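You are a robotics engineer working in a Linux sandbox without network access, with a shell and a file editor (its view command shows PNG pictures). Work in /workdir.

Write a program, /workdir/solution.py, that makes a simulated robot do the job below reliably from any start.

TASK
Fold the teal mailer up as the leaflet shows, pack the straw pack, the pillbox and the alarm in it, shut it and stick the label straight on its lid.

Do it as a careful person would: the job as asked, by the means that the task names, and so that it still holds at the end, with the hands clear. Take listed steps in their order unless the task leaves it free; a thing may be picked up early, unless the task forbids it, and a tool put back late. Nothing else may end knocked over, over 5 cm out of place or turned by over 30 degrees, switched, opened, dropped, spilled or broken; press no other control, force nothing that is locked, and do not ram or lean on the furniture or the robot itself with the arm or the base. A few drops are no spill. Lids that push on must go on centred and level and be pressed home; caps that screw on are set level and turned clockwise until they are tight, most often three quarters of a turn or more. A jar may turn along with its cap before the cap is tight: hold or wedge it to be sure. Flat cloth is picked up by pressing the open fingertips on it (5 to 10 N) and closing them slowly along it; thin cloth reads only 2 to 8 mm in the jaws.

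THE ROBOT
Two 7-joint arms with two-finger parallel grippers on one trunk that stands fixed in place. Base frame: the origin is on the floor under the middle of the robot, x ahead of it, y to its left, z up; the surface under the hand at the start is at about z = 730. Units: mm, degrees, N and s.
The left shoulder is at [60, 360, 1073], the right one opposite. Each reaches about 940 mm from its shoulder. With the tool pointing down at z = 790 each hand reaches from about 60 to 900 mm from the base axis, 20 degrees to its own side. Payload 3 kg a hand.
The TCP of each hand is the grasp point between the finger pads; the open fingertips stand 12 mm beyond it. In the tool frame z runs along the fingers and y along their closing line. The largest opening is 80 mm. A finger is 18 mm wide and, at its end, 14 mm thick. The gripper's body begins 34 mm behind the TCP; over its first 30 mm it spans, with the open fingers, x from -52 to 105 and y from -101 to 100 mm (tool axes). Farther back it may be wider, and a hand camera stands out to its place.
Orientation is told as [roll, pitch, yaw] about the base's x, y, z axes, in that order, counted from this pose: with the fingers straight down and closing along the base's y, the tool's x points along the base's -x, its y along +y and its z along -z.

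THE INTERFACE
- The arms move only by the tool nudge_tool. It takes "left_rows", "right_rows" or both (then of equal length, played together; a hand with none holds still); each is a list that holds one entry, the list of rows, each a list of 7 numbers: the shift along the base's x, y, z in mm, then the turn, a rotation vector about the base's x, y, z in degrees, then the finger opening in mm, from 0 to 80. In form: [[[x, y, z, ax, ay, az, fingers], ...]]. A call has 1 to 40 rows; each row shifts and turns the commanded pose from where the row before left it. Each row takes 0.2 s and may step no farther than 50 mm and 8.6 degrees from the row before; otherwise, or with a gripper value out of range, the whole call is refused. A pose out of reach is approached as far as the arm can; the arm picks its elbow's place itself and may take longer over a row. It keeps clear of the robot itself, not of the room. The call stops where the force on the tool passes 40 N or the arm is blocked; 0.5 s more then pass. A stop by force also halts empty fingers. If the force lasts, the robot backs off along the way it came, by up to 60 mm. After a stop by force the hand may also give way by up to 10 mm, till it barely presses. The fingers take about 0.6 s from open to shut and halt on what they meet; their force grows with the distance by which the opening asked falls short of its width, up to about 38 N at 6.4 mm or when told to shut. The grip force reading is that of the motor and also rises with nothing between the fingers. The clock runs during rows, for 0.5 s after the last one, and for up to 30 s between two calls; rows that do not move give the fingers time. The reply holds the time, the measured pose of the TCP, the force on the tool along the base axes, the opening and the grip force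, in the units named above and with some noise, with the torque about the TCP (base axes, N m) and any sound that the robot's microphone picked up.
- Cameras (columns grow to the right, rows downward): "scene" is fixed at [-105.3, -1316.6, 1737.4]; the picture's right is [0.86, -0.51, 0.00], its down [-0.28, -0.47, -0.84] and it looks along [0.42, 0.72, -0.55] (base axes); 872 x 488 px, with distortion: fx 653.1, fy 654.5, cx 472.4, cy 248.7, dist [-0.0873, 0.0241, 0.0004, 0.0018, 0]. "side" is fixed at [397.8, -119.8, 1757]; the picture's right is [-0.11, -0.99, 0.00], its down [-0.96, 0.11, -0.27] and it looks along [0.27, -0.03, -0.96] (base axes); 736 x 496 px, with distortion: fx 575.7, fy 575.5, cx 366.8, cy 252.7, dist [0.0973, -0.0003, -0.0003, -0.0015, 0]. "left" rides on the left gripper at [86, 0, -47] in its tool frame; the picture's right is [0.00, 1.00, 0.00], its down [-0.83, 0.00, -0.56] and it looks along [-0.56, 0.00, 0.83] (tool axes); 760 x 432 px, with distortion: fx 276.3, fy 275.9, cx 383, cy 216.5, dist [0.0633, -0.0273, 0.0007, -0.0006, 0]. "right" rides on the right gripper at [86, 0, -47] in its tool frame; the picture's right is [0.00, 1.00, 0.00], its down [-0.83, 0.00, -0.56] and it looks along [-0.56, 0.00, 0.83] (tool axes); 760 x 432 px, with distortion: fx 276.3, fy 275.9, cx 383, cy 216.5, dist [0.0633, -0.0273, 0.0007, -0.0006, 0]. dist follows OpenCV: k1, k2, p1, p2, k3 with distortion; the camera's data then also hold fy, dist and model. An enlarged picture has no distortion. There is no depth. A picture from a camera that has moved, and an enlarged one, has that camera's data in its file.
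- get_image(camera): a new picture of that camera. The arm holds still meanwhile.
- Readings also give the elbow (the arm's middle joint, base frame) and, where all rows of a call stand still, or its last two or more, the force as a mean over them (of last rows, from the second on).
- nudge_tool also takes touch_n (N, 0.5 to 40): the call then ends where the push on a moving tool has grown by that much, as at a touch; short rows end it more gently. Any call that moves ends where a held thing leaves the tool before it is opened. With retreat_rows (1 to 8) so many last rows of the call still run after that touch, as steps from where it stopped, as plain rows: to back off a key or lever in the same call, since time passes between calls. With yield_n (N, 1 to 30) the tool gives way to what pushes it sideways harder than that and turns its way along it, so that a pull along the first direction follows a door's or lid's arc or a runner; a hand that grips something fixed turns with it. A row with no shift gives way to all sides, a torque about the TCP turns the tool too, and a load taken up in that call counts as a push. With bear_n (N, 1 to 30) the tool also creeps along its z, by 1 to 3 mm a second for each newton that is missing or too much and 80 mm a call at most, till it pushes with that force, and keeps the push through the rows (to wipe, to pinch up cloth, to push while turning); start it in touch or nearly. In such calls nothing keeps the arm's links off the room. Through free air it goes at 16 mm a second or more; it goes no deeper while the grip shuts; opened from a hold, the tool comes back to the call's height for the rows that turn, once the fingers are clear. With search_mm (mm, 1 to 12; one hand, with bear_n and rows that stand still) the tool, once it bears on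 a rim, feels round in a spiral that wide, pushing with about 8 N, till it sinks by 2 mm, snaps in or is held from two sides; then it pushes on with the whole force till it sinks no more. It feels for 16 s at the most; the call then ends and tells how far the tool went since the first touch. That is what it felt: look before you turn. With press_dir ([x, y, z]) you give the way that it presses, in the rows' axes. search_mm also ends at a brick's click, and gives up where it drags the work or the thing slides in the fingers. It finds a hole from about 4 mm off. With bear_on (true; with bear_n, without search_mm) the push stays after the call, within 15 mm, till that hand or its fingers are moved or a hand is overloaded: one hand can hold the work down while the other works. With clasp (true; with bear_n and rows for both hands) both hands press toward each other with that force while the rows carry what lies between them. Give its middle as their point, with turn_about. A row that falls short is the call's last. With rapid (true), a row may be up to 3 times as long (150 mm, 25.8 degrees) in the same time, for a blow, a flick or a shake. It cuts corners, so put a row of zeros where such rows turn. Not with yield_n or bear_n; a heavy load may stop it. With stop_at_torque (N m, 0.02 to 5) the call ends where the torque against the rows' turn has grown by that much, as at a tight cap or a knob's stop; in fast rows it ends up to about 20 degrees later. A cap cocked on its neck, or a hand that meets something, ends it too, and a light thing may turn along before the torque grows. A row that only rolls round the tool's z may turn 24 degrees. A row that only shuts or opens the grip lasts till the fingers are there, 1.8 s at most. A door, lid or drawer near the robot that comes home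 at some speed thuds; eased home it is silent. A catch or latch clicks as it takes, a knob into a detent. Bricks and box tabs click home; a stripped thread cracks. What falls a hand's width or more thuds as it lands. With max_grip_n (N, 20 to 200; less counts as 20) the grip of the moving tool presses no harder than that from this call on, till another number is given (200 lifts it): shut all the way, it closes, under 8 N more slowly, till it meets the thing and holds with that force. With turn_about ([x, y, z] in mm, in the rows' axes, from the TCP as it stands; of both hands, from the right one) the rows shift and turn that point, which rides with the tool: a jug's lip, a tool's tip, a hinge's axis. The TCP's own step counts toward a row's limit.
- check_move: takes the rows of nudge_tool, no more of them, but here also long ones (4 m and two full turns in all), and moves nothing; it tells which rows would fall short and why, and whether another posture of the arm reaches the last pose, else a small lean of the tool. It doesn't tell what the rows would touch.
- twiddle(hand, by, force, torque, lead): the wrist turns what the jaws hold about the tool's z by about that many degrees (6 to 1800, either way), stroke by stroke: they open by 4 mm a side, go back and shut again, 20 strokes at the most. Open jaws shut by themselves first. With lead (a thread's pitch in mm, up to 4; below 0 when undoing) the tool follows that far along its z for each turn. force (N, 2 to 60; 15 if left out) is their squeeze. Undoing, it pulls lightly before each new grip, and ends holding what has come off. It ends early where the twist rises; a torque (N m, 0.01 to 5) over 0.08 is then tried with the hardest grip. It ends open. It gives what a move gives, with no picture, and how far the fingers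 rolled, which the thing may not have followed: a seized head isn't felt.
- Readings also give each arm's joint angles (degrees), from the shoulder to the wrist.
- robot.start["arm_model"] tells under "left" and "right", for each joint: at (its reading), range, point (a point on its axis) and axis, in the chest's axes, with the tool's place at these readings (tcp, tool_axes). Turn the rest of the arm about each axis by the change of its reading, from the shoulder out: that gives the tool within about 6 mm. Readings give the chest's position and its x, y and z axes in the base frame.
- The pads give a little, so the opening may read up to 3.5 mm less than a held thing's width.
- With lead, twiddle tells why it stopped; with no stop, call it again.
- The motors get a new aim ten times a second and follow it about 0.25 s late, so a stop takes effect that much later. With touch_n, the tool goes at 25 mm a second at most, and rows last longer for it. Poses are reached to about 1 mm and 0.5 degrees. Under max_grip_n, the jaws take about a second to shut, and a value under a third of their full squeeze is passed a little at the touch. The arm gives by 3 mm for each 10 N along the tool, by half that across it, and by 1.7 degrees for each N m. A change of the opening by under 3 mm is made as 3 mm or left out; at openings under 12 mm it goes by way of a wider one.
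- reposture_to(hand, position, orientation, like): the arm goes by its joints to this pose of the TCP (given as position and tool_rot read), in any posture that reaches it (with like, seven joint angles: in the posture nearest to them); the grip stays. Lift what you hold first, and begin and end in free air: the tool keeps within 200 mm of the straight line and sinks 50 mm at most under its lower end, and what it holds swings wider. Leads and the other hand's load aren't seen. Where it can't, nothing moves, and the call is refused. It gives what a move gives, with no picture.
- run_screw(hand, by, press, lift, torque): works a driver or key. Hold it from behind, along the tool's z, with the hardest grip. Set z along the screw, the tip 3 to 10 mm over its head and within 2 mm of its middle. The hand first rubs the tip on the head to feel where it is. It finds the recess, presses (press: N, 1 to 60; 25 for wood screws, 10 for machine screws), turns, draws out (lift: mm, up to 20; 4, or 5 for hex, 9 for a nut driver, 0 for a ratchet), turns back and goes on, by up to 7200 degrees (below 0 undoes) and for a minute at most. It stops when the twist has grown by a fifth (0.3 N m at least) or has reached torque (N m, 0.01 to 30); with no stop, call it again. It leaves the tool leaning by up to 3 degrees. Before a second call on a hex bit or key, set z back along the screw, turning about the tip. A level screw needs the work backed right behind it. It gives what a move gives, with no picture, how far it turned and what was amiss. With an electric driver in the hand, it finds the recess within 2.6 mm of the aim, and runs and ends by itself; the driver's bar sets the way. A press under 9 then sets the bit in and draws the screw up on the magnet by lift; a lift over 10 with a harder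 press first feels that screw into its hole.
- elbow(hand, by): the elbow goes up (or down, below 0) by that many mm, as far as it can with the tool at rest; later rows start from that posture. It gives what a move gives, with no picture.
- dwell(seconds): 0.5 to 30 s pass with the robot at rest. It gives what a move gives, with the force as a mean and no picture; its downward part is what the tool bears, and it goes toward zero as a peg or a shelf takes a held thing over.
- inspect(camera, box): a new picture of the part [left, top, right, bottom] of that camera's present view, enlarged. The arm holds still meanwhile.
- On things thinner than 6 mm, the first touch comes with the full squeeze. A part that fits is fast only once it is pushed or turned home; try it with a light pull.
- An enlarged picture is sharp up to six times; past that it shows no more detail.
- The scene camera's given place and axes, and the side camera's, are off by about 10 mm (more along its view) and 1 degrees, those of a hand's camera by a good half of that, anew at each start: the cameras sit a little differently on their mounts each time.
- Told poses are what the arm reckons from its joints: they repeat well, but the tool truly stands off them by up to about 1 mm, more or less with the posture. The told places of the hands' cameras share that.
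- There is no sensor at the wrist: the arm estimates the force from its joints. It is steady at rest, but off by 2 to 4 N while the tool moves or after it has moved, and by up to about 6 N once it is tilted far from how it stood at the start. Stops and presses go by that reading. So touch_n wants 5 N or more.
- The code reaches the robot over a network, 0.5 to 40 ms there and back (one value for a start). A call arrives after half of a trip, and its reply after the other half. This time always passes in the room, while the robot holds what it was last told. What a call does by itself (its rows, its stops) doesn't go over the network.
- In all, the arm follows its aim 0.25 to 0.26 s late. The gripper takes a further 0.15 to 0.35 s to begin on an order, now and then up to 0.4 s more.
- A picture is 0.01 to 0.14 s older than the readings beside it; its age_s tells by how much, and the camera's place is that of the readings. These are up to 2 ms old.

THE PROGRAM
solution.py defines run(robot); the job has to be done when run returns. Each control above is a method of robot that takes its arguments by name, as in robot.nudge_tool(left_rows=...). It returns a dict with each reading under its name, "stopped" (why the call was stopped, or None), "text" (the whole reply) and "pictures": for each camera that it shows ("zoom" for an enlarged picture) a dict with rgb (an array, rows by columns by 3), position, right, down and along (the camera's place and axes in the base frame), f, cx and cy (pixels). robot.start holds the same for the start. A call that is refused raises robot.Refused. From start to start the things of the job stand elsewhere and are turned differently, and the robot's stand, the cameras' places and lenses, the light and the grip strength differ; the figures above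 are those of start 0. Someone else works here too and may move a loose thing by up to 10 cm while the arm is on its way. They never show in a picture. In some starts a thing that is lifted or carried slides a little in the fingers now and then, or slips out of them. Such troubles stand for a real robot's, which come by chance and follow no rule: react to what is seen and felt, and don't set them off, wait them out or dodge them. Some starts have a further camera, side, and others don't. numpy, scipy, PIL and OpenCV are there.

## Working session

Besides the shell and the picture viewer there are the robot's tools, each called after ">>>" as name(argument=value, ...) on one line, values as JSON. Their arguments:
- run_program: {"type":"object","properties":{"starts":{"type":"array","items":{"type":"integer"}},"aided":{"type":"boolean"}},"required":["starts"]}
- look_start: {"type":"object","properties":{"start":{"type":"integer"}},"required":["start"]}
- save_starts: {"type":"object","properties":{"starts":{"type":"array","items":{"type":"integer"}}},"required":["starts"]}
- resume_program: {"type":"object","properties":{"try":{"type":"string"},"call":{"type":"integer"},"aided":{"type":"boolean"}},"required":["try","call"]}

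Start 0 reads:
t: 0.0
left_position: [563.5, 126.8, 976.5]
left_tool_rot: [0.0, 0.0, 0.0]
left_wrist_force: [0.0, 0.0, 0.0]
left_ft_torque: [0.0, 0.0, 0.0]
left_gripper_width: 79.9
left_grasp_force: 0.0
left_joint angles: [19.9, 7.7, 5.0, 123.7, -0.9, 48.7, 25.5]
left_elbow: [174.0, 310.8, 1374.9]
right_position: [473.9, -258.6, 1036.5]
right_tool_rot: [0.0, 0.0, 0.0]
right_wrist_force: [0.0, 0.0, 0.0]
right_ft_torque: [0.0, 0.0, 0.0]
right_gripper_width: 79.9
right_grasp_force: 0.1
right_joint angles: [5.6, -18.8, 8.0, 144.0, 3.1, 54.6, 11.3]
right_elbow: [33.9, -351.0, 1398.0]
chest position: [-0.1, 0.0, 1072.9]
chest axes: [[1.0, 0.0, 0.0], [0.0, 1.0, 0.0], [0.0, 0.0, 1.0]]
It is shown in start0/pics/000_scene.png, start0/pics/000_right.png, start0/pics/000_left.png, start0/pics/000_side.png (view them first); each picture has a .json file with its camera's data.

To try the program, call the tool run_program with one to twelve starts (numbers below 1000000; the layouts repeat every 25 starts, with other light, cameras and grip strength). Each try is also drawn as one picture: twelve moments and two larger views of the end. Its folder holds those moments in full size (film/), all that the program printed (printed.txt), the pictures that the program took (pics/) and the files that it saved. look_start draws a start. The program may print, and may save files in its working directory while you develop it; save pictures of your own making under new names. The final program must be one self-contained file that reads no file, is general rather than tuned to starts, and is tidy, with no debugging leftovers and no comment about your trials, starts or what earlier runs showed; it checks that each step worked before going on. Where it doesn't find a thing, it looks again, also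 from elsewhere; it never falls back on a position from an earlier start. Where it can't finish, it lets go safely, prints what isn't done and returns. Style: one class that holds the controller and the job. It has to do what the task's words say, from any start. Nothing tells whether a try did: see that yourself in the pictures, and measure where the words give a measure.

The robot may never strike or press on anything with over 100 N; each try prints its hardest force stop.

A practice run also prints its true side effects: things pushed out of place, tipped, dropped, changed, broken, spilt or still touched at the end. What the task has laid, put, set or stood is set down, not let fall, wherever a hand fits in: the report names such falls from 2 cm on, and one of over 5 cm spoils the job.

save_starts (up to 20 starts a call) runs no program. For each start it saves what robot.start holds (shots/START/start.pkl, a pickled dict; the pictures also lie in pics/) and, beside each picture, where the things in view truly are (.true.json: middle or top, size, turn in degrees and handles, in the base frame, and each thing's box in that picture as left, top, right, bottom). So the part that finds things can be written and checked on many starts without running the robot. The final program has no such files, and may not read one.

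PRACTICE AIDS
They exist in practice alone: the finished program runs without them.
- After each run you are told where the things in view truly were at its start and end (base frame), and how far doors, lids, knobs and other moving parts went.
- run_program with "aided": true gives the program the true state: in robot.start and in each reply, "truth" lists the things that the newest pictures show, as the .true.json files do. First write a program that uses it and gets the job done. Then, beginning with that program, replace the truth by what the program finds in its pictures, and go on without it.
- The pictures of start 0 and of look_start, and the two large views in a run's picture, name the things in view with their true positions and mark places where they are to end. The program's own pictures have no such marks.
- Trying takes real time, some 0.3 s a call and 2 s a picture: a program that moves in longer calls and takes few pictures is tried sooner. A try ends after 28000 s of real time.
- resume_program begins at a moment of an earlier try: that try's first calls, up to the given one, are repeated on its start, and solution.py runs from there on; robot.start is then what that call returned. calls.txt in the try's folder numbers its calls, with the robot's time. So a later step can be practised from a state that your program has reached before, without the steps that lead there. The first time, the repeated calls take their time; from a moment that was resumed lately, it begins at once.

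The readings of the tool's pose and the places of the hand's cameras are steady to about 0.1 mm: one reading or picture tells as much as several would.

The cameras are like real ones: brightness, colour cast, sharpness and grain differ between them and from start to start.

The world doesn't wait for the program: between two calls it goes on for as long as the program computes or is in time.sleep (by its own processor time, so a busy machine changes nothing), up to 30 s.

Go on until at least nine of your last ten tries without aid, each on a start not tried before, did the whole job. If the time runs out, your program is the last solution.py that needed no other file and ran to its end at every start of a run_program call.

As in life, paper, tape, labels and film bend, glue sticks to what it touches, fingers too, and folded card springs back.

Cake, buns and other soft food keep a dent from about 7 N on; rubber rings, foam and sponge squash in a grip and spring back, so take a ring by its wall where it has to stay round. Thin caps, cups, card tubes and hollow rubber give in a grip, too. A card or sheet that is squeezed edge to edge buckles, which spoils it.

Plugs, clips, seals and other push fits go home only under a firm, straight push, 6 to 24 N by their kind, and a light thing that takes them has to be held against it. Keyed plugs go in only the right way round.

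```bash
cd /workdir; ls -laR . | head -60; cat start0/pics/*.json; nproc; free -g; python3 -c "import cv2, numpy, scipy; print(cv2.__version__, numpy.__version__, scipy.__version__)"
```

```text
.:
total 16
drwxr-xr-x  4 agent agent 4096 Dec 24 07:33 .
drwxr-xr-x 22 root  root  4096 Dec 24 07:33 ..
drwxr-xr-x  2 agent agent 4096 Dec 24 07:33 pics
drwxr-xr-x  3 agent agent 4096 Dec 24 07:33 start0

./pics:
total 8
drwxr-xr-x 2 agent agent 4096 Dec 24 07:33 .
drwxr-xr-x 4 agent agent 4096 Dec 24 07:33 ..

./start0:
total 12
drwxr-xr-x 3 agent agent 4096 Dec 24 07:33 .
drwxr-xr-x 4 agent agent 4096 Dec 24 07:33 ..
drwxr-xr-x 2 agent agent 4096 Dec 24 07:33 pics

./start0/pics:
total 1900
drwxr-xr-x 2 agent agent   4096 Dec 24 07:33 .
drwxr-xr-x 3 agent agent   4096 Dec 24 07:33 ..
-rw-r--r-- 1 agent agent    270 Jan  1  1970 000_left.json
-rw-r--r-- 1 agent agent 439193 Jan  1  1970 000_left.png
-rw-r--r-- 1 agent agent    273 Jan  1  1970 000_right.json
-rw-r--r-- 1 agent agent 341453 Jan  1  1970 000_right.png
-rw-r--r-- 1 agent agent    277 Jan  1  1970 000_scene.json
-rw-r--r-- 1 agent agent 606261 Jan  1  1970 000_scene.png
-rw-r--r-- 1 agent agent    278 Jan  1  1970 000_side.json
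-rw-r--r-- 1 agent agent 521946 Jan  1  1970 000_side.png
{"position": [478.2, 127.9, 1023.9], "right": [0.0, 1.0, -0.0002], "down": [0.8275, 0.0001, 0.5615], "along": [0.5615, -0.0002, -0.8275], "f": 276.3, "cx": 383.0, "cy": 216.5, "fy": 275.9, "dist": [0.0633, -0.0273, 0.0007, -0.0006, 0], "model": "radial", "age_s": 0.046}{"position": [387.5, -258.2, 1084.4], "right": [-0.0006, 1.0, -0.0008], "down": [0.827, 0.0009, 0.5622], "along": [0.5622, -0.0003, -0.827], "f": 276.3, "cx": 383.0, "cy": 216.5, "fy": 275.9, "dist": [0.0633, -0.0273, 0.0007, -0.0006, 0], "model": "radial", "age_s": 0.014}{"position": [-105.3, -1316.6, 1737.4], "right": [0.8621, -0.5067, 0.0], "down": [-0.2775, -0.4722, -0.8367], "along": [0.4239, 0.7213, -0.5477], "f": 653.1, "cx": 472.4, "cy": 248.7, "fy": 654.5, "dist": [-0.0873, 0.0241, 0.0004, 0.0018, 0], "model": "radial", "age_s": 0.026}{"position": [397.8, -119.8, 1757.0], "right": [-0.1141, -0.9935, 0.0], "down": [-0.9553, 0.1097, -0.2747], "along": [0.2729, -0.0313, -0.9615], "f": 575.7, "cx": 366.8, "cy": 252.7, "fy": 575.5, "dist": [0.0973, -0.0003, -0.0003, -0.0015, 0], "model": "radial", "age_s": 0.028}2
               total        used        free      shared  buff/cache   available
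Mem:               3           0           3           0           0           3
Swap:              0           0           0
4.12.0 2.3.5 1.16.1
```

View /workdir/start0/pics/000_scene.png

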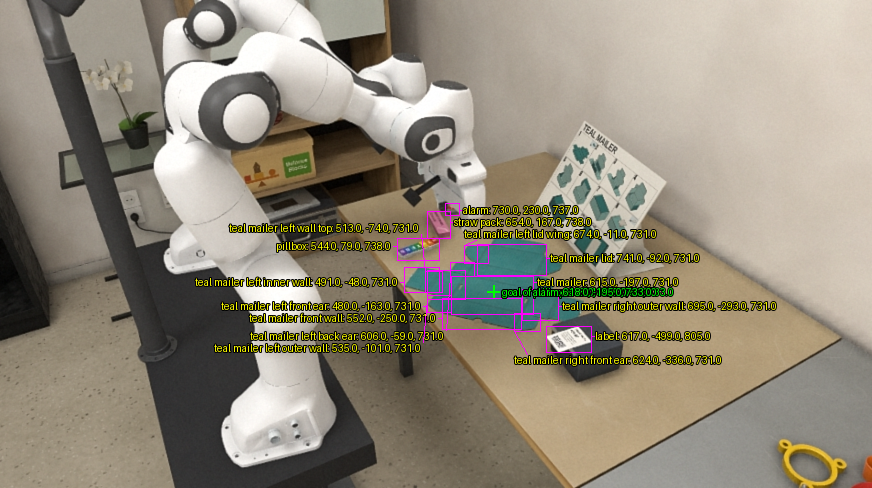

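View /workdir/start0/pics/000_side.png

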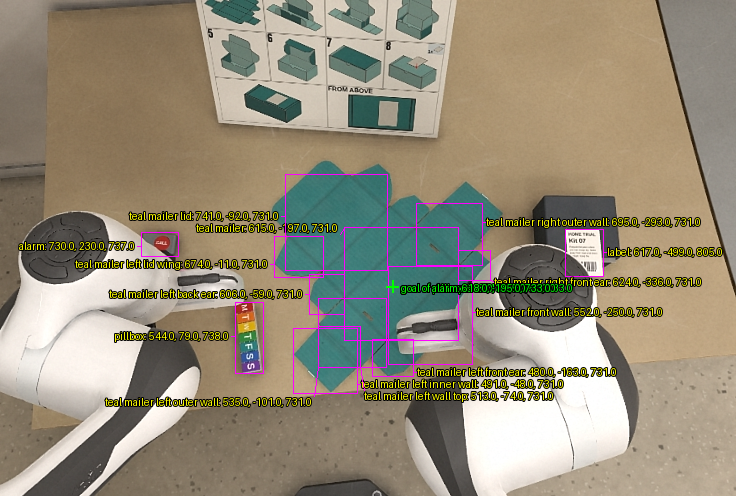

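View /workdir/start0/pics/000_left.png

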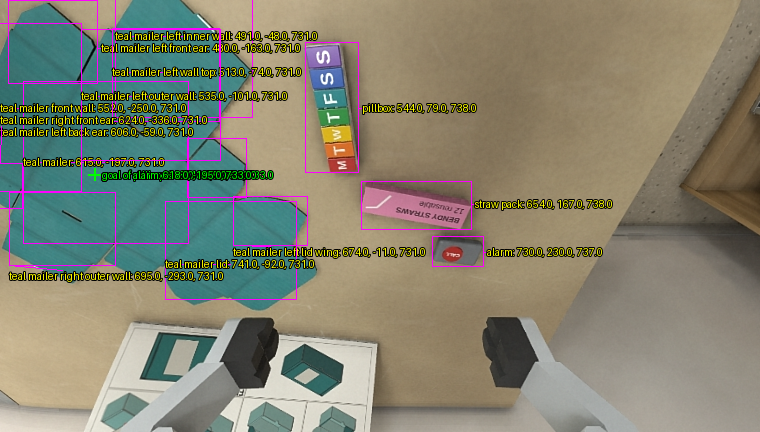

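View /workdir/start0/pics/000_right.png

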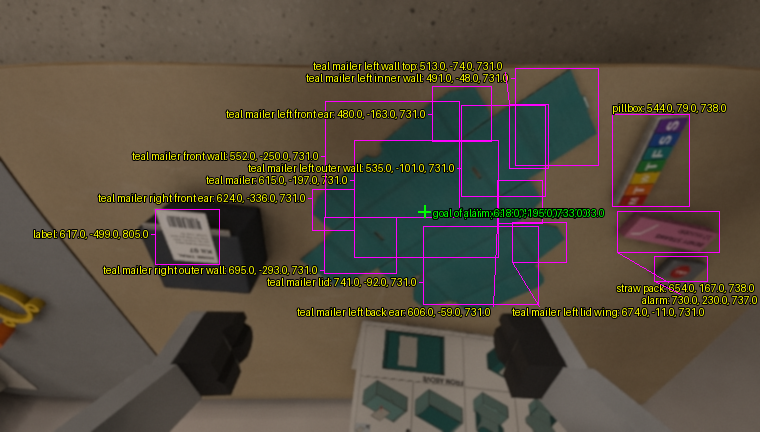

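>>> save_starts(starts=[0,1,2,3,4,5,6,7,8,9,10,11,12,13,14,15,16,17,18,19])

```text
shots/0: start.pkl, pics/000_scene.true.json, pics/000_right.true.json, pics/000_left.true.json, pics/000_side.true.json
shots/1: start.pkl, pics/000_scene.true.json, pics/000_right.true.json, pics/000_left.true.json, pics/000_side.true.json
shots/2: start.pkl, pics/000_scene.true.json, pics/000_right.true.json, pics/000_left.true.json, pics/000_side.true.json
shots/3: start.pkl, pics/000_scene.true.json, pics/000_right.true.json, pics/000_left.true.json, pics/000_side.true.json
shots/4: start.pkl, pics/000_scene.true.json, pics/000_right.true.json, pics/000_left.true.json, pics/000_side.true.json
shots/5: start.pkl, pics/000_scene.true.json, pics/000_right.true.json, pics/000_left.true.json, pics/000_side.true.json
shots/6: start.pkl, pics/000_scene.true.json, pics/000_right.true.json, pics/000_left.true.json, pics/000_side.true.json
shots/7: start.pkl, pics/000_scene.true.json, pics/000_right.true.json, pics/000_left.true.json, pics/000_side.true.json
shots/8: start.pkl, pics/000_scene.true.json, pics/000_right.true.json, pics/000_left.true.json, pics/000_side.true.json
shots/9: start.pkl, pics/000_scene.true.json, pics/000_right.true.json, pics/000_left.true.json, pics/000_side.true.json
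shots/10: start.pkl, pics/000_scene.true.json, pics/000_right.true.json, pics/000_left.true.json, pics/000_side.true.json
shots/11: start.pkl, pics/000_scene.true.json, pics/000_right.true.json, pics/000_left.true.json, pics/000_side.true.json
shots/12: start.pkl, pics/000_scene.true.json, pics/000_right.true.json, pics/000_left.true.json, pics/000_side.true.json
shots/13: start.pkl, pics/000_scene.true.json, pics/000_right.true.json, pics/000_left.true.json, pics/000_side.true.json
shots/14: start.pkl, pics/000_scene.true.json, pics/000_right.true.json, pics/000_left.true.json, pics/000_side.true.json
shots/15: start.pkl, pics/000_scene.true.json, pics/000_right.true.json, pics/000_left.true.json, pics/000_side.true.json
shots/16: start.pkl, pics/000_scene.true.json, pics/000_right.true.json, pics/000_left.true.json, pics/000_side.true.json
shots/17: start.pkl, pics/000_scene.true.json, pics/000_right.true.json, pics/000_left.true.json, pics/000_side.true.json
shots/18: start.pkl, pics/000_scene.true.json, pics/000_right.true.json, pics/000_left.true.json, pics/000_side.true.json
shots/19: start.pkl, pics/000_scene.true.json, pics/000_right.true.json, pics/000_left.true.json, pics/000_side.true.json
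```

>>> save_starts(starts=[20,21,22,23,24])

```text
shots/20: start.pkl, pics/000_scene.true.json, pics/000_right.true.json, pics/000_left.true.json, pics/000_side.true.json
shots/21: start.pkl, pics/000_scene.true.json, pics/000_right.true.json, pics/000_left.true.json, pics/000_side.true.json
shots/22: start.pkl, pics/000_scene.true.json, pics/000_right.true.json, pics/000_left.true.json, pics/000_side.true.json
shots/23: start.pkl, pics/000_scene.true.json, pics/000_right.true.json, pics/000_left.true.json, pics/000_side.true.json
shots/24: start.pkl, pics/000_scene.true.json, pics/000_right.true.json, pics/000_left.true.json, pics/000_side.true.json
```

```bash
cd /workdir; ls shots shots/0 shots/0/pics; cat shots/0/pics/000_scene.true.json; echo; cat shots/0/pics/000_side.true.json; python3 -c "
import pickle
d=pickle.load(open('shots/0/start.pkl','rb'))
for k,v in d.items():
    if k!='pictures': print(k,repr(v)[:3000])
for k,v in d['pictures'].items(): print(k,{a:(b if a!='rgb' else b.shape) for a,b in v.items()})
"
```

```text
shots:
0
1
10
11
12
13
14
15
16
17
18
19
2
20
21
22
23
24
3
4
5
6
7
8
9

shots/0:
pics
start.pkl

shots/0/pics:
000_left.json
000_left.png
000_left.true.json
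000_right.json
000_right.png
000_right.true.json
000_scene.json
000_scene.png
000_scene.true.json
000_side.json
000_side.png
000_side.true.json
{"time_s": 0.0, "things": [{"name": "teal mailer", "centre": [615.0, -197.0, 731.0], "size": [186.0, 103.0, 3.0], "yaw": -50.0, "tilt": 0, "foot_top_z": [730.0, 733.0], "box": [451, 276, 533, 314]}, {"name": "straw pack", "centre": [654.0, 167.0, 738.0], "size": [130.0, 36.0, 16.0], "yaw": -102.0, "tilt": 0, "foot_top_z": [730.0, 746.0], "box": [427, 211, 450, 238]}, {"name": "teal mailer inside", "top": [618.0, -195.0, 733.0], "size": [142.0, 76.0], "yaw": -50.0}, {"name": "pillbox", "centre": [544.0, 79.0, 738.0], "size": [119.0, 32.0, 16.0], "yaw": -176.0, "tilt": 0, "foot_top_z": [730.0, 746.0], "box": [397, 238, 439, 260]}, {"name": "alarm", "centre": [730.0, 230.0, 737.0], "size": [62.0, 40.0, 15.0], "yaw": -99.0, "tilt": 0, "foot_top_z": [730.0, 745.0], "box": [445, 203, 459, 215]}, {"name": "label", "centre": [617.0, -499.0, 805.0], "size": [55.0, 80.0, 0.0], "yaw": -97.0, "tilt": 0, "foot_top_z": [805.0, 806.0], "box": [546, 326, 591, 352]}, {"name": "teal mailer left lid wing", "centre": [674.0, -11.0, 731.0], "handles": [[667.0, 13.0, 731.0]], "moves": "turns", "axis": [0.77, 0.64, 0.0], "pivot": [688.0, -30.0, 731.0], "now": 0.0, "shut_open": [90.0, 0.0], "box": [464, 245, 488, 263]}, {"name": "teal mailer left inner wall", "centre": [491.0, -48.0, 731.0], "handles": [[476.0, -30.0, 731.0]], "moves": "turns", "axis": [0.77, 0.64, 0.0], "pivot": [511.0, -72.0, 731.0], "now": -0.0, "shut_open": [90.0, 0.0], "box": [404, 267, 439, 292]}, {"name": "teal mailer left back ear", "centre": [606.0, -59.0, 731.0], "handles": [[592.0, -48.0, 731.0]], "moves": "turns", "axis": [0.77, 0.64, 0.0], "pivot": [622.0, -75.0, 731.0], "now":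 0.0, "shut_open": [90.0, 0.0], "box": [450, 262, 474, 276]}, {"name": "teal mailer front wall", "centre": [552.0, -250.0, 731.0], "moves": "turns", "axis": [-0.64, 0.77, 0.0], "pivot": [576.0, -230.0, 731.0], "now": 0.0, "shut_open": [90.0, 0.0], "box": [442, 298, 521, 329]}, {"name": "teal mailer left front ear", "centre": [480.0, -163.0, 731.0], "handles": [[472.0, -148.0, 731.0]], "moves": "turns", "axis": [0.77, 0.64, 0.0], "pivot": [493.0, -182.0, 731.0], "now": -0.0, "shut_open": [90.0, 0.0], "box": [427, 295, 451, 312]}, {"name": "teal mailer left wall top", "centre": [513.0, -74.0, 731.0], "moves": "turns", "axis": [0.77, 0.64, 0.0], "pivot": [515.0, -77.0, 731.0], "now": -0.0, "shut_open": [90.0, 0.0], "box": [425, 271, 442, 292]}, {"name": "teal mailer left outer wall", "centre": [535.0, -101.0, 731.0], "moves": "turns", "axis": [0.77, 0.64, 0.0], "pivot": [555.0, -126.0, 731.0], "now": -0.0, "shut_open": [90.0, 0.0], "box": [427, 270, 465, 299]}, {"name": "teal mailer right front ear", "centre": [624.0, -336.0, 731.0], "handles": [[638.0, -346.0, 731.0]], "moves": "turns", "axis": [-0.77, -0.64, 0.0], "pivot": [608.0, -320.0, 731.0], "now": -0.0, "shut_open": [90.0, 0.0], "box": [514, 313, 540, 331]}, {"name": "teal mailer lid", "centre": [741.0, -92.0, 731.0], "moves": "turns", "axis": [0.64, -0.77, 0.0], "pivot": [703.0, -124.0, 731.0], "now": -0.0, "shut_open": [90.0, 0.0], "box": [477, 244, 546, 275]}, {"name": "teal mailer right outer wall", "centre": [695.0, -293.0, 731.0], "moves": "turns", "axis": [-0.77, -0.64, 0.0], "pivot": [675.0, -269.0, 731.0], "now": -0.0, "shut_open": [90.0, 0.0], "box": [522, 289, 558, 320]}]}
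{"time_s": 0.0, "things": [{"name": "teal mailer", "centre": [615.0, -197.0, 731.0], "size": [186.0, 103.0, 3.0], "yaw": -50.0, "tilt": 0, "foot_top_z": [730.0, 733.0], "box": [344, 227, 458, 340]}, {"name": "straw pack", "centre": [654.0, 167.0, 738.0], "size": [130.0, 36.0, 16.0], "yaw": -102.0, "tilt": 0, "foot_top_z": [730.0, 746.0]}, {"name": "teal mailer inside", "top": [618.0, -195.0, 733.0], "size": [142.0, 76.0], "yaw": -50.0}, {"name": "pillbox", "centre": [544.0, 79.0, 738.0], "size": [119.0, 32.0, 16.0], "yaw": -176.0, "tilt": 0, "foot_top_z": [730.0, 746.0], "box": [235, 302, 263, 373]}, {"name": "alarm", "centre": [730.0, 230.0, 737.0], "size": [62.0, 40.0, 15.0], "yaw": -99.0, "tilt": 0, "foot_top_z": [730.0, 745.0], "box": [141, 232, 178, 256]}, {"name": "label", "centre": [617.0, -499.0, 805.0], "size": [55.0, 80.0, 0.0], "yaw": -97.0, "tilt": 0, "foot_top_z": [805.0, 806.0], "box": [565, 229, 603, 276]}, {"name": "teal mailer left lid wing", "centre": [674.0, -11.0, 731.0], "handles": [[667.0, 13.0, 731.0]], "moves": "turns", "axis": [0.77, 0.64, 0.0], "pivot": [688.0, -30.0, 731.0], "now": 0.0, "shut_open": [90.0, 0.0], "box": [274, 236, 323, 277]}, {"name": "teal mailer left inner wall", "centre": [491.0, -48.0, 731.0], "handles": [[476.0, -30.0, 731.0]], "moves": "turns", "axis": [0.77, 0.64, 0.0], "pivot": [511.0, -72.0, 731.0], "now": -0.0, "shut_open": [90.0, 0.0], "box": [293, 328, 357, 393]}, {"name": "teal mailer left back ear", "centre": [606.0, -59.0, 731.0], "handles": [[592.0, -48.0, 731.0]], "moves": "turns", "axis": [0.77, 0.64, 0.0], "pivot": [622.0, -75.0, 731.0], "now": 0.0, "shut_open": [90.0, 0.0], "box": [309, 274, 344, 314]}, {"name": "teal mailer front wall", "centre": [552.0, -250.0, 731.0], "moves": "turns", "axis": [-0.64, 0.77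, 0.0], "pivot": [576.0, -230.0, 731.0], "now": 0.0, "shut_open": [90.0, 0.0], "box": [388, 266, 472, 364]}, {"name": "teal mailer left front ear", "centre": [480.0, -163.0, 731.0], "handles": [[472.0, -148.0, 731.0]], "moves": "turns", "axis": [0.77, 0.64, 0.0], "pivot": [493.0, -182.0, 731.0], "now": -0.0, "shut_open": [90.0, 0.0], "box": [372, 339, 413, 376]}, {"name": "teal mailer left wall top", "centre": [513.0, -74.0, 731.0], "moves": "turns", "axis": [0.77, 0.64, 0.0], "pivot": [515.0, -77.0, 731.0], "now": -0.0, "shut_open": [90.0, 0.0], "box": [318, 326, 360, 367]}, {"name": "teal mailer left outer wall", "centre": [535.0, -101.0, 731.0], "moves": "turns", "axis": [0.77, 0.64, 0.0], "pivot": [555.0, -126.0, 731.0], "now": -0.0, "shut_open": [90.0, 0.0], "box": [318, 298, 386, 367]}, {"name": "teal mailer right front ear", "centre": [624.0, -336.0, 731.0], "handles": [[638.0, -346.0, 731.0]], "moves": "turns", "axis": [-0.77, -0.64, 0.0], "pivot": [608.0, -320.0, 731.0], "now": -0.0, "shut_open": [90.0, 0.0], "box": [458, 250, 490, 280]}, {"name": "teal mailer lid", "centre": [741.0, -92.0, 731.0], "moves": "turns", "axis": [0.64, -0.77, 0.0], "pivot": [703.0, -124.0, 731.0], "now": -0.0, "shut_open": [90.0, 0.0], "box": [285, 174, 387, 270]}, {"name": "teal mailer right outer wall", "centre": [695.0, -293.0, 731.0], "moves": "turns", "axis": [-0.77, -0.64, 0.0], "pivot": [675.0, -269.0, 731.0], "now": -0.0, "shut_open": [90.0, 0.0], "box": [416, 203, 482, 265]}]}stopped None
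text 't: 0.0\nleft_position: [563.5, 126.8, 976.5]\nleft_tool_rot: [0.0, 0.0, 0.0]\nleft_wrist_force: [0.0, 0.0, 0.0]\nleft_ft_torque: [0.0, 0.0, 0.0]\nleft_gripper_width: 79.9\nleft_grasp_force: 0.0\nleft_joint angles: [19.9, 7.7, 5.0, 123.7, -0.9, 48.7, 25.5]\nleft_elbow: [174.0, 310.8, 1374.9]\nright_position: [473.9, -258.6, 1036.5]\nright_tool_rot: [0.0, 0.0, 0.0]\nright_wrist_force: [0.0, 0.0, 0.0]\nright_ft_torque: [0.0, 0.0, 0.0]\nright_gripper_width: 79.9\nright_grasp_force: 0.1\nright_joint angles: [5.6, -18.8, 8.0, 144.0, 3.1, 54.6, 11.3]\nright_elbow: [33.9, -351.0, 1398.0]\nchest position: [-0.1, 0.0, 1072.9]\nchest axes: [[1.0, 0.0, 0.0], [0.0, 1.0, 0.0], [0.0, 0.0, 1.0]]'
t 0.0
left_position [563.5, 126.8, 976.5]
left_tool_rot [0.0, 0.0, 0.0]
left_wrist_force [0.0, 0.0, 0.0]
left_ft_torque [0.0, 0.0, 0.0]
left_gripper_width 79.9
left_grasp_force 0.0
left_joint angles [19.9, 7.7, 5.0, 123.7, -0.9, 48.7, 25.5]
left_elbow [174.0, 310.8, 1374.9]
right_position [473.9, -258.6, 1036.5]
right_tool_rot [0.0, 0.0, 0.0]
right_wrist_force [0.0, 0.0, 0.0]
right_ft_torque [0.0, 0.0, 0.0]
right_gripper_width 79.9
right_grasp_force 0.1
right_joint angles [5.6, -18.8, 8.0, 144.0, 3.1, 54.6, 11.3]
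right_elbow [33.9, -351.0, 1398.0]
chest position [-0.1, 0.0, 1072.9]
chest axes [[1.0, 0.0, 0.0], [0.0, 1.0, 0.0], [0.0, 0.0, 1.0]]
arm_model {'left': {'at': [19.93, 7.7, 4.99, 123.65, -0.88, 48.7, 25.45], 'range': [[-164.0, 164.0], [-99.0, 99.0], [-164.0, 164.0], [6.0, 174.0], [-164.0, 164.0], [-33.0, 179.0], [-209.0, 119.0]], 'point': [[60.0, 360.0, 0.0], [60.0, 360.0, 0.0], [99.8, 345.6, 313.2], [173.9, 311.0, 302.1], [484.0, 164.8, 110.5], [484.0, 164.8, 110.5], [563.4, 127.0, 3.5]], 'axis': [[0.0, 0.0, -1.0], [0.3409, 0.9401, 0.0], [-0.126, 0.0457, -0.991], [0.4207, 0.9071, -0.0117], [-0.678, 0.3229, 0.6603], [0.4299, 0.9029, -0.0001], [0.0003, 0.0, 1.0]], 'slides': [False, False, False, False, False, False, False], 'tcp': [563.4, 127.0, -96.5], 'tool_axes': [[-1.0, 0.0001, 0.0003], [0.0001, 1.0, 0.0], [-0.0003, 0.0, -1.0]]}, 'right': {'at': [5.61, -18.84, 7.96, 144.05, 3.1, 54.64, 11.32], 'range': [[-164.0, 164.0], [-99.0, 99.0], [-164.0, 164.0], [6.0, 174.0], [-164.0, 164.0], [-33.0, 179.0], [-209.0, 119.0]], 'point': [[60.0, -360.0, 0.0], [60.0, -360.0, 0.0], [-41.5, -370.0, 299.1], [34.3, -351.0, 325.5], [387.3, -275.7, 170.5], [387.3, -275.7, 170.5], [473.6, -258.5, 63.6]], 'axis': [[0.0, 0.0, 1.0], [-0.0977, 0.9952, 0.0], [-0.3213, -0.0315, 0.9465], [-0.2272, 0.9728, -0.0447], [0.7999, 0.1602, -0.5784], [-0.1968, 0.9804, -0.0006], [0.0005, -0.0005, -1.0]], 'slides': [False, False, False, False, False, False, False], 'tcp': [473.7, -258.5, -36.4], 'tool_axes': [[-1.0, -0.0005, -0.0005], [-0.0005, 1.0, -0.0005], [0.0005, -0.0005, -1.0]]}}
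scene {'position': array([ -105.3, -1316.6,  1737.4]), 'right': array([ 0.8621, -0.5067,  0.    ]), 'down': array([-0.2775, -0.4722, -0.8367]), 'along': array([ 0.4239,  0.7213, -0.5477]), 'f': 653.1, 'cx': 472.4, 'cy': 248.7, 'fy': 654.5, 'dist': array([-0.0873,  0.0241,  0.0004,  0.0018,  0.    ]), 'model': 'radial', 'age_s': 0.026, 'rgb': (488, 872, 3)}
right {'position': array([ 387.5, -258.2, 1084.4]), 'right': array([-6.e-04,  1.e+00, -8.e-04]), 'down': array([0.827 , 0.0009, 0.5622]), 'along': array([ 5.622e-01, -3.000e-04, -8.270e-01]), 'f': 276.3, 'cx': 383.0, 'cy': 216.5, 'fy': 275.9, 'dist': array([ 0.0633, -0.0273,  0.0007, -0.0006,  0.    ]), 'model': 'radial', 'age_s': 0.014, 'rgb': (432, 760, 3)}
left {'position': array([ 478.2,  127.9, 1023.9]), 'right': array([ 0.e+00,  1.e+00, -2.e-04]), 'down': array([8.275e-01, 1.000e-04, 5.615e-01]), 'along': array([ 5.615e-01, -2.000e-04, -8.275e-01]), 'f': 276.3, 'cx': 383.0, 'cy': 216.5, 'fy': 275.9, 'dist': array([ 0.0633, -0.0273,  0.0007, -0.0006,  0.    ]), 'model': 'radial', 'age_s': 0.046, 'rgb': (432, 760, 3)}
side {'position': array([ 397.8, -119.8, 1757. ]), 'right': array([-0.1141, -0.9935,  0.    ]), 'down': array([-0.9553,  0.1097, -0.2747]), 'along': array([ 0.2729, -0.0313, -0.9615]), 'f': 575.7, 'cx': 366.8, 'cy': 252.7, 'fy': 575.5, 'dist': array([ 0.0973, -0.0003, -0.0003, -0.0015,  0.    ]), 'model': 'radial', 'age_s': 0.028, 'rgb': (496, 736, 3)}
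```

```bash
cd /workdir; mkdir -p dev; cat > dev/summ.py <<'E'
import pickle,json,glob,numpy as np
for s in range(25):
    d=pickle.load(open(f'shots/{s}/start.pkl','rb'))
    T={}
    for f in glob.glob(f'shots/{s}/pics/*.true.json'):
        for t in json.load(open(f))['things']: T[t['name']]=t
    print(s,list(d['pictures'].keys()),d['left_position'],d['right_position'],d['chest position'])
    for n,t in T.items():
        if 'size' in t: print('    ',n,t.get('centre',t.get('top')),t['size'],t['yaw'],t.get('foot_top_z'))
    if s>24: break
E
python3 dev/summ.py
```

```text
0 ['scene', 'right', 'left', 'side'] [563.5, 126.8, 976.5] [473.9, -258.6, 1036.5] [-0.1, 0.0, 1072.9]
     teal mailer [615.0, -197.0, 731.0] [186.0, 103.0, 3.0] -50.0 [730.0, 733.0]
     straw pack [654.0, 167.0, 738.0] [130.0, 36.0, 16.0] -102.0 [730.0, 746.0]
     teal mailer inside [618.0, -195.0, 733.0] [142.0, 76.0] -50.0 None
     pillbox [544.0, 79.0, 738.0] [119.0, 32.0, 16.0] -176.0 [730.0, 746.0]
     alarm [730.0, 230.0, 737.0] [62.0, 40.0, 15.0] -99.0 [730.0, 745.0]
     label [617.0, -499.0, 805.0] [55.0, 80.0, 0.0] -97.0 [805.0, 806.0]
1 ['scene', 'right', 'left', 'side'] [487.6, 307.5, 1008.8] [406.1, -57.7, 1059.5] [-0.0, 0.1, 1073.0]
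     teal mailer [587.0, 11.0, 731.0] [186.0, 103.0, 3.0] -77.0 [730.0, 733.0]
     straw pack [718.0, 434.0, 738.0] [130.0, 36.0, 16.0] -97.0 [730.0, 746.0]
     teal mailer inside [591.0, 12.0, 733.0] [142.0, 76.0] -77.0 None
     pillbox [807.0, 318.0, 738.0] [119.0, 32.0, 16.0] 124.0 [730.0, 746.0]
     alarm [572.0, 371.0, 737.0] [62.0, 40.0, 15.0] -153.0 [730.0, 745.0]
     label [725.0, -372.0, 805.0] [55.0, 80.0, 0.0] -102.0 [805.0, 806.0]
2 ['scene', 'right', 'left', 'side'] [548.8, 187.7, 993.2] [496.9, -249.3, 981.5] [-0.1, -0.0, 1073.0]
     teal mailer [550.0, -129.0, 731.0] [186.0, 103.0, 3.0] -91.0 [730.0, 733.0]
     straw pack [551.0, 356.0, 738.0] [130.0, 36.0, 16.0] 20.0 [730.0, 746.0]
     teal mailer inside [554.0, -129.0, 733.0] [142.0, 76.0] -91.0 None
     pillbox [744.0, 181.0, 738.0] [119.0, 32.0, 16.0] -162.0 [730.0, 746.0]
     alarm [861.0, 8.0, 737.0] [62.0, 40.0, 15.0] 115.0 [730.0, 745.0]
     label [613.0, -456.0, 805.0] [55.0, 80.0, 0.0] -78.0 [805.0, 806.0]
3 ['scene', 'right', 'left', 'side'] [510.5, 306.3, 975.7] [669.7, -180.0, 966.9] [0.0, -0.1, 1073.1]
     teal mailer [505.0, 33.0, 731.0] [186.0, 103.0, 3.0] -71.0 [730.0, 733.0]
     straw pack [687.0, 451.0, 738.0] [130.0, 36.0, 16.0] -169.0 [730.0, 746.0]
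     teal mailer inside [508.0, 34.0, 733.0] [142.0, 76.0] -71.0 None
     pillbox [558.0, 292.0, 738.0] [119.0, 32.0, 16.0] -87.0 [730.0, 746.0]
     alarm [725.0, 298.0, 737.0] [62.0, 40.0, 15.0] 0.0 [730.0, 745.0]
     label [669.0, -275.0, 805.0] [55.0, 80.0, 0.0] -93.0 [805.0, 806.0]
     label feeder [712.0, -277.0, 767.0] [120.0, 118.0, 75.0] -93.0 [730.0, 805.0]
4 ['scene', 'right', 'left', 'side'] [605.6, 182.8, 1005.3] [512.7, -258.2, 985.0] [-0.1, 0.1, 1073.0]
     teal mailer [434.0, -172.0, 731.0] [186.0, 103.0, 3.0] -78.0 [730.0, 733.0]
     straw pack [606.0, 267.0, 738.0] [130.0, 36.0, 16.0] 71.0 [730.0, 746.0]
     teal mailer inside [438.0, -171.0, 733.0] [142.0, 76.0] -78.0 None
     pillbox [662.0, 127.0, 738.0] [119.0, 32.0, 16.0] 164.0 [730.0, 746.0]
     alarm [513.0, 139.0, 737.0] [62.0, 40.0, 15.0] 169.0 [730.0, 745.0]
     label [605.0, -410.0, 805.0] [55.0, 80.0, 0.0] -98.0 [805.0, 806.0]
     label feeder [648.0, -416.0, 767.0] [120.0, 118.0, 75.0] -98.0 [730.0, 805.0]
5 ['scene', 'right', 'left', 'side'] [502.4, 454.8, 1034.4] [636.4, -39.9, 1002.6] [-0.2, -0.0, 1073.0]
     teal mailer [583.0, 80.0, 731.0] [186.0, 103.0, 3.0] -106.0 [730.0, 733.0]
     straw pack [879.0, 338.0, 738.0] [130.0, 36.0, 16.0] -15.0 [730.0, 746.0]
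     teal mailer inside [587.0, 79.0, 733.0] [142.0, 76.0] -106.0 None
     pillbox [749.0, 490.0, 738.0] [119.0, 32.0, 16.0] -140.0 [730.0, 746.0]
     alarm [636.0, 408.0, 737.0] [62.0, 40.0, 15.0] 0.0 [730.0, 745.0]
     label [660.0, -339.0, 805.0] [55.0, 80.0, 0.0] -106.0 [805.0, 806.0]
6 ['scene', 'right', 'left', 'side'] [470.8, 237.3, 1061.7] [479.1, -80.1, 1072.5] [0.1, -0.0, 1073.0]
     teal mailer [420.0, -37.0, 731.0] [186.0, 103.0, 3.0] -94.0 [730.0, 733.0]
     straw pack [598.0, 343.0, 738.0] [130.0, 36.0, 16.0] -98.0 [730.0, 746.0]
     teal mailer inside [424.0, -38.0, 733.0] [142.0, 76.0] -94.0 None
     pillbox [693.0, 340.0, 738.0] [119.0, 32.0, 16.0] 52.0 [730.0, 746.0]
     alarm [385.0, 362.0, 737.0] [62.0, 40.0, 15.0] -114.0 [730.0, 745.0]
     label [622.0, -354.0, 805.0] [55.0, 80.0, 0.0] -68.0 [805.0, 806.0]
7 ['scene', 'right', 'left', 'side'] [627.6, 216.2, 1052.9] [556.2, -211.7, 1050.1] [-0.1, -0.1, 1073.0]
     teal mailer [451.0, -75.0, 731.0] [186.0, 103.0, 3.0] -94.0 [730.0, 733.0]
     straw pack [593.0, 173.0, 738.0] [130.0, 36.0, 16.0] -101.0 [730.0, 746.0]
     teal mailer inside [455.0, -75.0, 733.0] [142.0, 76.0] -94.0 None
     pillbox [715.0, 296.0, 738.0] [119.0, 32.0, 16.0] 106.0 [730.0, 746.0]
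     alarm [525.0, 284.0, 737.0] [62.0, 40.0, 15.0] -1.0 [730.0, 745.0]
     label [631.0, -442.0, 805.0] [55.0, 80.0, 0.0] -120.0 [805.0, 806.0]
8 ['scene', 'right', 'left', 'side'] [528.4, 266.8, 993.3] [493.6, -174.6, 1056.9] [0.0, 0.1, 1072.9]
     teal mailer [585.0, -21.0, 731.0] [186.0, 103.0, 3.0] -127.0 [730.0, 733.0]
     straw pack [843.0, 367.0, 738.0] [130.0, 36.0, 16.0] 17.0 [730.0, 746.0]
     teal mailer inside [588.0, -24.0, 733.0] [142.0, 76.0] -127.0 None
     pillbox [678.0, 228.0, 738.0] [119.0, 32.0, 16.0] -9.0 [730.0, 746.0]
     alarm [682.0, 307.0, 737.0] [62.0, 40.0, 15.0] 148.0 [730.0, 745.0]
     label [738.0, -353.0, 805.0] [55.0, 80.0, 0.0] -72.0 [805.0, 806.0]
9 ['scene', 'right', 'left', 'side'] [474.9, 257.1, 1016.2] [615.7, -189.5, 987.3] [-0.1, 0.0, 1072.9]
     teal mailer [492.0, -24.0, 731.0] [186.0, 103.0, 3.0] -67.0 [730.0, 733.0]
     straw pack [633.0, 275.0, 738.0] [130.0, 36.0, 16.0] 94.0 [730.0, 746.0]
     teal mailer inside [496.0, -22.0, 733.0] [142.0, 76.0] -67.0 None
     pillbox [470.0, 439.0, 738.0] [119.0, 32.0, 16.0] -133.0 [730.0, 746.0]
     alarm [411.0, 276.0, 737.0] [62.0, 40.0, 15.0] 27.0 [730.0, 745.0]
     label [570.0, -351.0, 805.0] [55.0, 80.0, 0.0] -102.0 [805.0, 806.0]
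     label feeder [612.0, -360.0, 767.0] [120.0, 118.0, 75.0] -102.0 [730.0, 805.0]
10 ['scene', 'right', 'left', 'side'] [509.8, 398.0, 970.7] [659.9, -172.5, 975.1] [0.0, -0.0, 1073.0]
     teal mailer [584.0, 60.0, 731.0] [186.0, 103.0, 3.0] 38.0 [730.0, 733.0]
     straw pack [685.0, 277.0, 738.0] [130.0, 36.0, 16.0] 12.0 [730.0, 746.0]
     teal mailer inside [581.0, 63.0, 733.0] [142.0, 76.0] 38.0 None
     pillbox [901.0, 338.0, 738.0] [119.0, 32.0, 16.0] 41.0 [730.0, 746.0]
     alarm [520.0, 407.0, 737.0] [62.0, 40.0, 15.0] 91.0 [730.0, 745.0]
     label [815.0, -351.0, 805.0] [55.0, 80.0, 0.0] -69.0 [805.0, 806.0]
     label feeder [855.0, -335.0, 767.0] [120.0, 118.0, 75.0] -69.0 [730.0, 805.0]
11 ['scene', 'right', 'left', 'side'] [578.5, 331.6, 977.9] [514.9, -152.1, 1075.3] [-0.0, -0.0, 1073.1]
     teal mailer [584.0, -30.0, 731.0] [186.0, 103.0, 3.0] -89.0 [730.0, 733.0]
     straw pack [722.0, 229.0, 738.0] [130.0, 36.0, 16.0] 163.0 [730.0, 746.0]
     teal mailer inside [588.0, -30.0, 733.0] [142.0, 76.0] -89.0 None
     pillbox [552.0, 312.0, 738.0] [119.0, 32.0, 16.0] 36.0 [730.0, 746.0]
     alarm [846.0, 254.0, 737.0] [62.0, 40.0, 15.0] -127.0 [730.0, 745.0]
     label [789.0, -319.0, 805.0] [55.0, 80.0, 0.0] -95.0 [805.0, 806.0]
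12 ['scene', 'right', 'left', 'side'] [596.8, 284.4, 1052.3] [563.2, -240.9, 971.4] [-0.1, 0.0, 1073.1]
     teal mailer [661.0, -107.0, 731.0] [186.0, 103.0, 3.0] 47.0 [730.0, 733.0]
     straw pack [502.0, 226.0, 738.0] [130.0, 36.0, 16.0] 155.0 [730.0, 746.0]
     teal mailer inside [658.0, -104.0, 733.0] [142.0, 76.0] 47.0 None
     pillbox [757.0, 207.0, 738.0] [119.0, 32.0, 16.0] 23.0 [730.0, 746.0]
     alarm [618.0, 281.0, 737.0] [62.0, 40.0, 15.0] 10.0 [730.0, 745.0]
     label [573.0, -445.0, 805.0] [55.0, 80.0, 0.0] -95.0 [805.0, 806.0]
     label feeder [616.0, -449.0, 767.0] [120.0, 118.0, 75.0] -95.0 [730.0, 805.0]
13 ['scene', 'right', 'left', 'side'] [584.1, 341.3, 1000.2] [553.5, -144.1, 1065.2] [-0.2, 0.0, 1073.0]
     teal mailer [496.0, 11.0, 731.0] [186.0, 103.0, 3.0] -124.0 [730.0, 733.0]
     straw pack [755.0, 403.0, 738.0] [130.0, 36.0, 16.0] 114.0 [730.0, 746.0]
     teal mailer inside [499.0, 9.0, 733.0] [142.0, 76.0] -124.0 None
     pillbox [619.0, 270.0, 738.0] [119.0, 32.0, 16.0] -148.0 [730.0, 746.0]
     alarm [588.0, 453.0, 737.0] [62.0, 40.0, 15.0] -144.0 [730.0, 745.0]
     label [709.0, -368.0, 805.0] [55.0, 80.0, 0.0] -95.0 [805.0, 806.0]
14 ['scene', 'right', 'left', 'side'] [510.8, 230.2, 1063.6] [557.2, -240.0, 986.3] [-0.1, 0.0, 1073.2]
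     teal mailer [599.0, -141.0, 731.0] [186.0, 103.0, 3.0] -115.0 [730.0, 733.0]
     straw pack [626.0, 282.0, 738.0] [130.0, 36.0, 16.0] -100.0 [730.0, 746.0]
     teal mailer inside [602.0, -143.0, 733.0] [142.0, 76.0] -115.0 None
     pillbox [787.0, 292.0, 738.0] [119.0, 32.0, 16.0] -89.0 [730.0, 746.0]
     alarm [536.0, 232.0, 737.0] [62.0, 40.0, 15.0] -85.0 [730.0, 745.0]
     label [841.0, -440.0, 805.0] [55.0, 80.0, 0.0] -112.0 [805.0, 806.0]
15 ['scene', 'right', 'left', 'side'] [504.6, 131.6, 970.9] [503.7, -241.3, 1040.1] [0.0, -0.0, 1073.2]
     teal mailer [604.0, -161.0, 731.0] [186.0, 103.0, 3.0] -55.0 [730.0, 733.0]
     straw pack [567.0, 152.0, 738.0] [130.0, 36.0, 16.0] -108.0 [730.0, 746.0]
     teal mailer inside [607.0, -159.0, 733.0] [142.0, 76.0] -55.0 None
     pillbox [705.0, 313.0, 738.0] [119.0, 32.0, 16.0] 95.0 [730.0, 746.0]
     alarm [606.0, 299.0, 737.0] [62.0, 40.0, 15.0] 109.0 [730.0, 745.0]
     label [676.0, -501.0, 805.0] [55.0, 80.0, 0.0] -65.0 [805.0, 806.0]
16 ['scene', 'right', 'left', 'side'] [404.0, 357.0, 977.8] [581.3, -116.4, 1069.3] [-0.1, 0.0, 1073.0]
     teal mailer [387.0, 33.0, 731.0] [186.0, 103.0, 3.0] -81.0 [730.0, 733.0]
     straw pack [494.0, 496.0, 738.0] [130.0, 36.0, 16.0] -2.0 [730.0, 746.0]
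     teal mailer inside [391.0, 34.0, 733.0] [142.0, 76.0] -81.0 None
     pillbox [432.0, 360.0, 738.0] [119.0, 32.0, 16.0] 139.0 [730.0, 746.0]
     alarm [468.0, 258.0, 737.0] [62.0, 40.0, 15.0] 141.0 [730.0, 745.0]
     label [467.0, -302.0, 805.0] [55.0, 80.0, 0.0] -119.0 [805.0, 806.0]
     label feeder [505.0, -323.0, 767.0] [120.0, 118.0, 75.0] -119.0 [730.0, 805.0]
17 ['scene', 'right', 'left', 'side'] [603.0, 214.9, 1072.8] [602.7, -329.4, 992.8] [0.0, -0.1, 1073.1]
     teal mailer [469.0, -168.0, 731.0] [186.0, 103.0, 3.0] -135.0 [730.0, 733.0]
     straw pack [446.0, 132.0, 738.0] [130.0, 36.0, 16.0] -14.0 [730.0, 746.0]
     teal mailer inside [472.0, -171.0, 733.0] [142.0, 76.0] -135.0 None
     pillbox [647.0, 236.0, 738.0] [119.0, 32.0, 16.0] 92.0 [730.0, 746.0]
     alarm [611.0, 102.0, 737.0] [62.0, 40.0, 15.0] 12.0 [730.0, 745.0]
     label [529.0, -496.0, 805.0] [55.0, 80.0, 0.0] -121.0 [805.0, 806.0]
     label feeder [566.0, -518.0, 767.0] [120.0, 118.0, 75.0] -121.0 [730.0, 805.0]
18 ['scene', 'right', 'left', 'side'] [533.5, 176.0, 1067.6] [493.2, -302.0, 977.2] [0.1, -0.0, 1073.1]
     teal mailer [597.0, -168.0, 731.0] [186.0, 103.0, 3.0] -60.0 [730.0, 733.0]
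     straw pack [801.0, 202.0, 738.0] [130.0, 36.0, 16.0] -72.0 [730.0, 746.0]
     teal mailer inside [601.0, -166.0, 733.0] [142.0, 76.0] -60.0 None
     pillbox [700.0, 149.0, 738.0] [119.0, 32.0, 16.0] 67.0 [730.0, 746.0]
     alarm [449.0, 157.0, 737.0] [62.0, 40.0, 15.0] 142.0 [730.0, 745.0]
     label [767.0, -469.0, 805.0] [55.0, 80.0, 0.0] -101.0 [805.0, 806.0]
19 ['scene', 'right', 'left', 'side'] [488.3, 224.0, 1042.0] [599.7, -320.6, 1072.6] [-0.0, -0.1, 1073.1]
     teal mailer [475.0, -145.0, 731.0] [186.0, 103.0, 3.0] -88.0 [730.0, 733.0]
     straw pack [620.0, 138.0, 738.0] [130.0, 36.0, 16.0] 83.0 [730.0, 746.0]
     teal mailer inside [479.0, -145.0, 733.0] [142.0, 76.0] -88.0 None
     pillbox [767.0, 230.0, 738.0] [119.0, 32.0, 16.0] 57.0 [730.0, 746.0]
     alarm [470.0, 303.0, 737.0] [62.0, 40.0, 15.0] 95.0 [730.0, 745.0]
     label [548.0, -455.0, 805.0] [55.0, 80.0, 0.0] -95.0 [805.0, 806.0]
     label feeder [591.0, -459.0, 767.0] [120.0, 118.0, 75.0] -95.0 [730.0, 805.0]
20 ['scene', 'right', 'left', 'side'] [572.8, 397.9, 976.1] [638.0, -156.6, 999.6] [0.0, -0.2, 1072.9]
     teal mailer [516.0, -14.0, 731.0] [186.0, 103.0, 3.0] 7.0 [730.0, 733.0]
     straw pack [721.0, 231.0, 738.0] [130.0, 36.0, 16.0] 122.0 [730.0, 746.0]
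     teal mailer inside [515.0, -10.0, 733.0] [142.0, 76.0] 7.0 None
     pillbox [632.0, 370.0, 738.0] [119.0, 32.0, 16.0] 141.0 [730.0, 746.0]
     alarm [486.0, 324.0, 737.0] [62.0, 40.0, 15.0] 81.0 [730.0, 745.0]
     label [599.0, -314.0, 805.0] [55.0, 80.0, 0.0] -87.0 [805.0, 806.0]
     label feeder [642.0, -312.0, 767.0] [120.0, 118.0, 75.0] -87.0 [730.0, 805.0]
21 ['scene', 'right', 'left', 'side'] [483.8, 244.8, 1022.3] [517.3, -178.4, 970.7] [0.0, -0.0, 1073.0]
     teal mailer [473.0, -53.0, 731.0] [186.0, 103.0, 3.0] -96.0 [730.0, 733.0]
     straw pack [715.0, 138.0, 738.0] [130.0, 36.0, 16.0] 120.0 [730.0, 746.0]
     teal mailer inside [477.0, -54.0, 733.0] [142.0, 76.0] -96.0 None
     pillbox [817.0, 346.0, 738.0] [119.0, 32.0, 16.0] 18.0 [730.0, 746.0]
     alarm [646.0, 298.0, 737.0] [62.0, 40.0, 15.0] 99.0 [730.0, 745.0]
     label [705.0, -344.0, 805.0] [55.0, 80.0, 0.0] -72.0 [805.0, 806.0]
22 ['scene', 'right', 'left', 'side'] [539.0, 173.6, 1070.4] [607.2, -296.7, 987.5] [0.0, 0.1, 1073.0]
     teal mailer [668.0, -165.0, 731.0] [186.0, 103.0, 3.0] 165.0 [730.0, 733.0]
     straw pack [562.0, 284.0, 738.0] [130.0, 36.0, 16.0] -33.0 [730.0, 746.0]
     teal mailer inside [667.0, -169.0, 733.0] [142.0, 76.0] 165.0 None
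     pillbox [700.0, 108.0, 738.0] [119.0, 32.0, 16.0] 149.0 [730.0, 746.0]
     alarm [581.0, 102.0, 737.0] [62.0, 40.0, 15.0] -9.0 [730.0, 745.0]
     label [590.0, -566.0, 805.0] [55.0, 80.0, 0.0] -78.0 [805.0, 806.0]
23 ['scene', 'right', 'left', 'side'] [562.7, 345.4, 1022.1] [614.2, -203.6, 1021.1] [-0.0, -0.0, 1073.1]
     teal mailer [439.0, -27.0, 731.0] [186.0, 103.0, 3.0] -69.0 [730.0, 733.0]
     straw pack [528.0, 374.0, 738.0] [130.0, 36.0, 16.0] -150.0 [730.0, 746.0]
     teal mailer inside [442.0, -25.0, 733.0] [142.0, 76.0] -69.0 None
     pillbox [619.0, 284.0, 738.0] [119.0, 32.0, 16.0] 9.0 [730.0, 746.0]
     alarm [478.0, 250.0, 737.0] [62.0, 40.0, 15.0] -132.0 [730.0, 745.0]
     label [483.0, -383.0, 805.0] [55.0, 80.0, 0.0] -64.0 [805.0, 806.0]
     label feeder [522.0, -364.0, 767.0] [120.0, 118.0, 75.0] -64.0 [730.0, 805.0]
24 ['scene', 'right', 'left', 'side'] [598.6, 102.3, 981.5] [532.5, -291.5, 1008.8] [-0.2, 0.1, 1072.8]
     teal mailer [537.0, -168.0, 731.0] [186.0, 103.0, 3.0] -97.0 [730.0, 733.0]
     straw pack [498.0, 163.0, 738.0] [130.0, 36.0, 16.0] -94.0 [730.0, 746.0]
     teal mailer inside [541.0, -168.0, 733.0] [142.0, 76.0] -97.0 None
     pillbox [742.0, 23.0, 738.0] [119.0, 32.0, 16.0] 45.0 [730.0, 746.0]
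     alarm [652.0, 134.0, 737.0] [62.0, 40.0, 15.0] -153.0 [730.0, 745.0]
     label [634.0, -439.0, 805.0] [55.0, 80.0, 0.0] -120.0 [805.0, 806.0]
```

```bash
cd /workdir; cat > dev/mont.py <<'E'
import pickle,numpy as np,cv2
ims=[]
for s in range(25):
    d=pickle.load(open(f'shots/{s}/start.pkl','rb'))
    im=d['pictures']['side']['rgb'][:,:,::-1]
    im=cv2.resize(im,(400,270),interpolation=cv2.INTER_AREA)
    cv2.putText(im,str(s),(5,20),0,0.7,(0,0,255),2)
    ims.append(im)
cv2.imwrite('dev/m.png',np.vstack([np.hstack(ims[i*5:i*5+5]) for i in range(5)]))
E
python3 dev/mont.py
```

```text
(no output)
```

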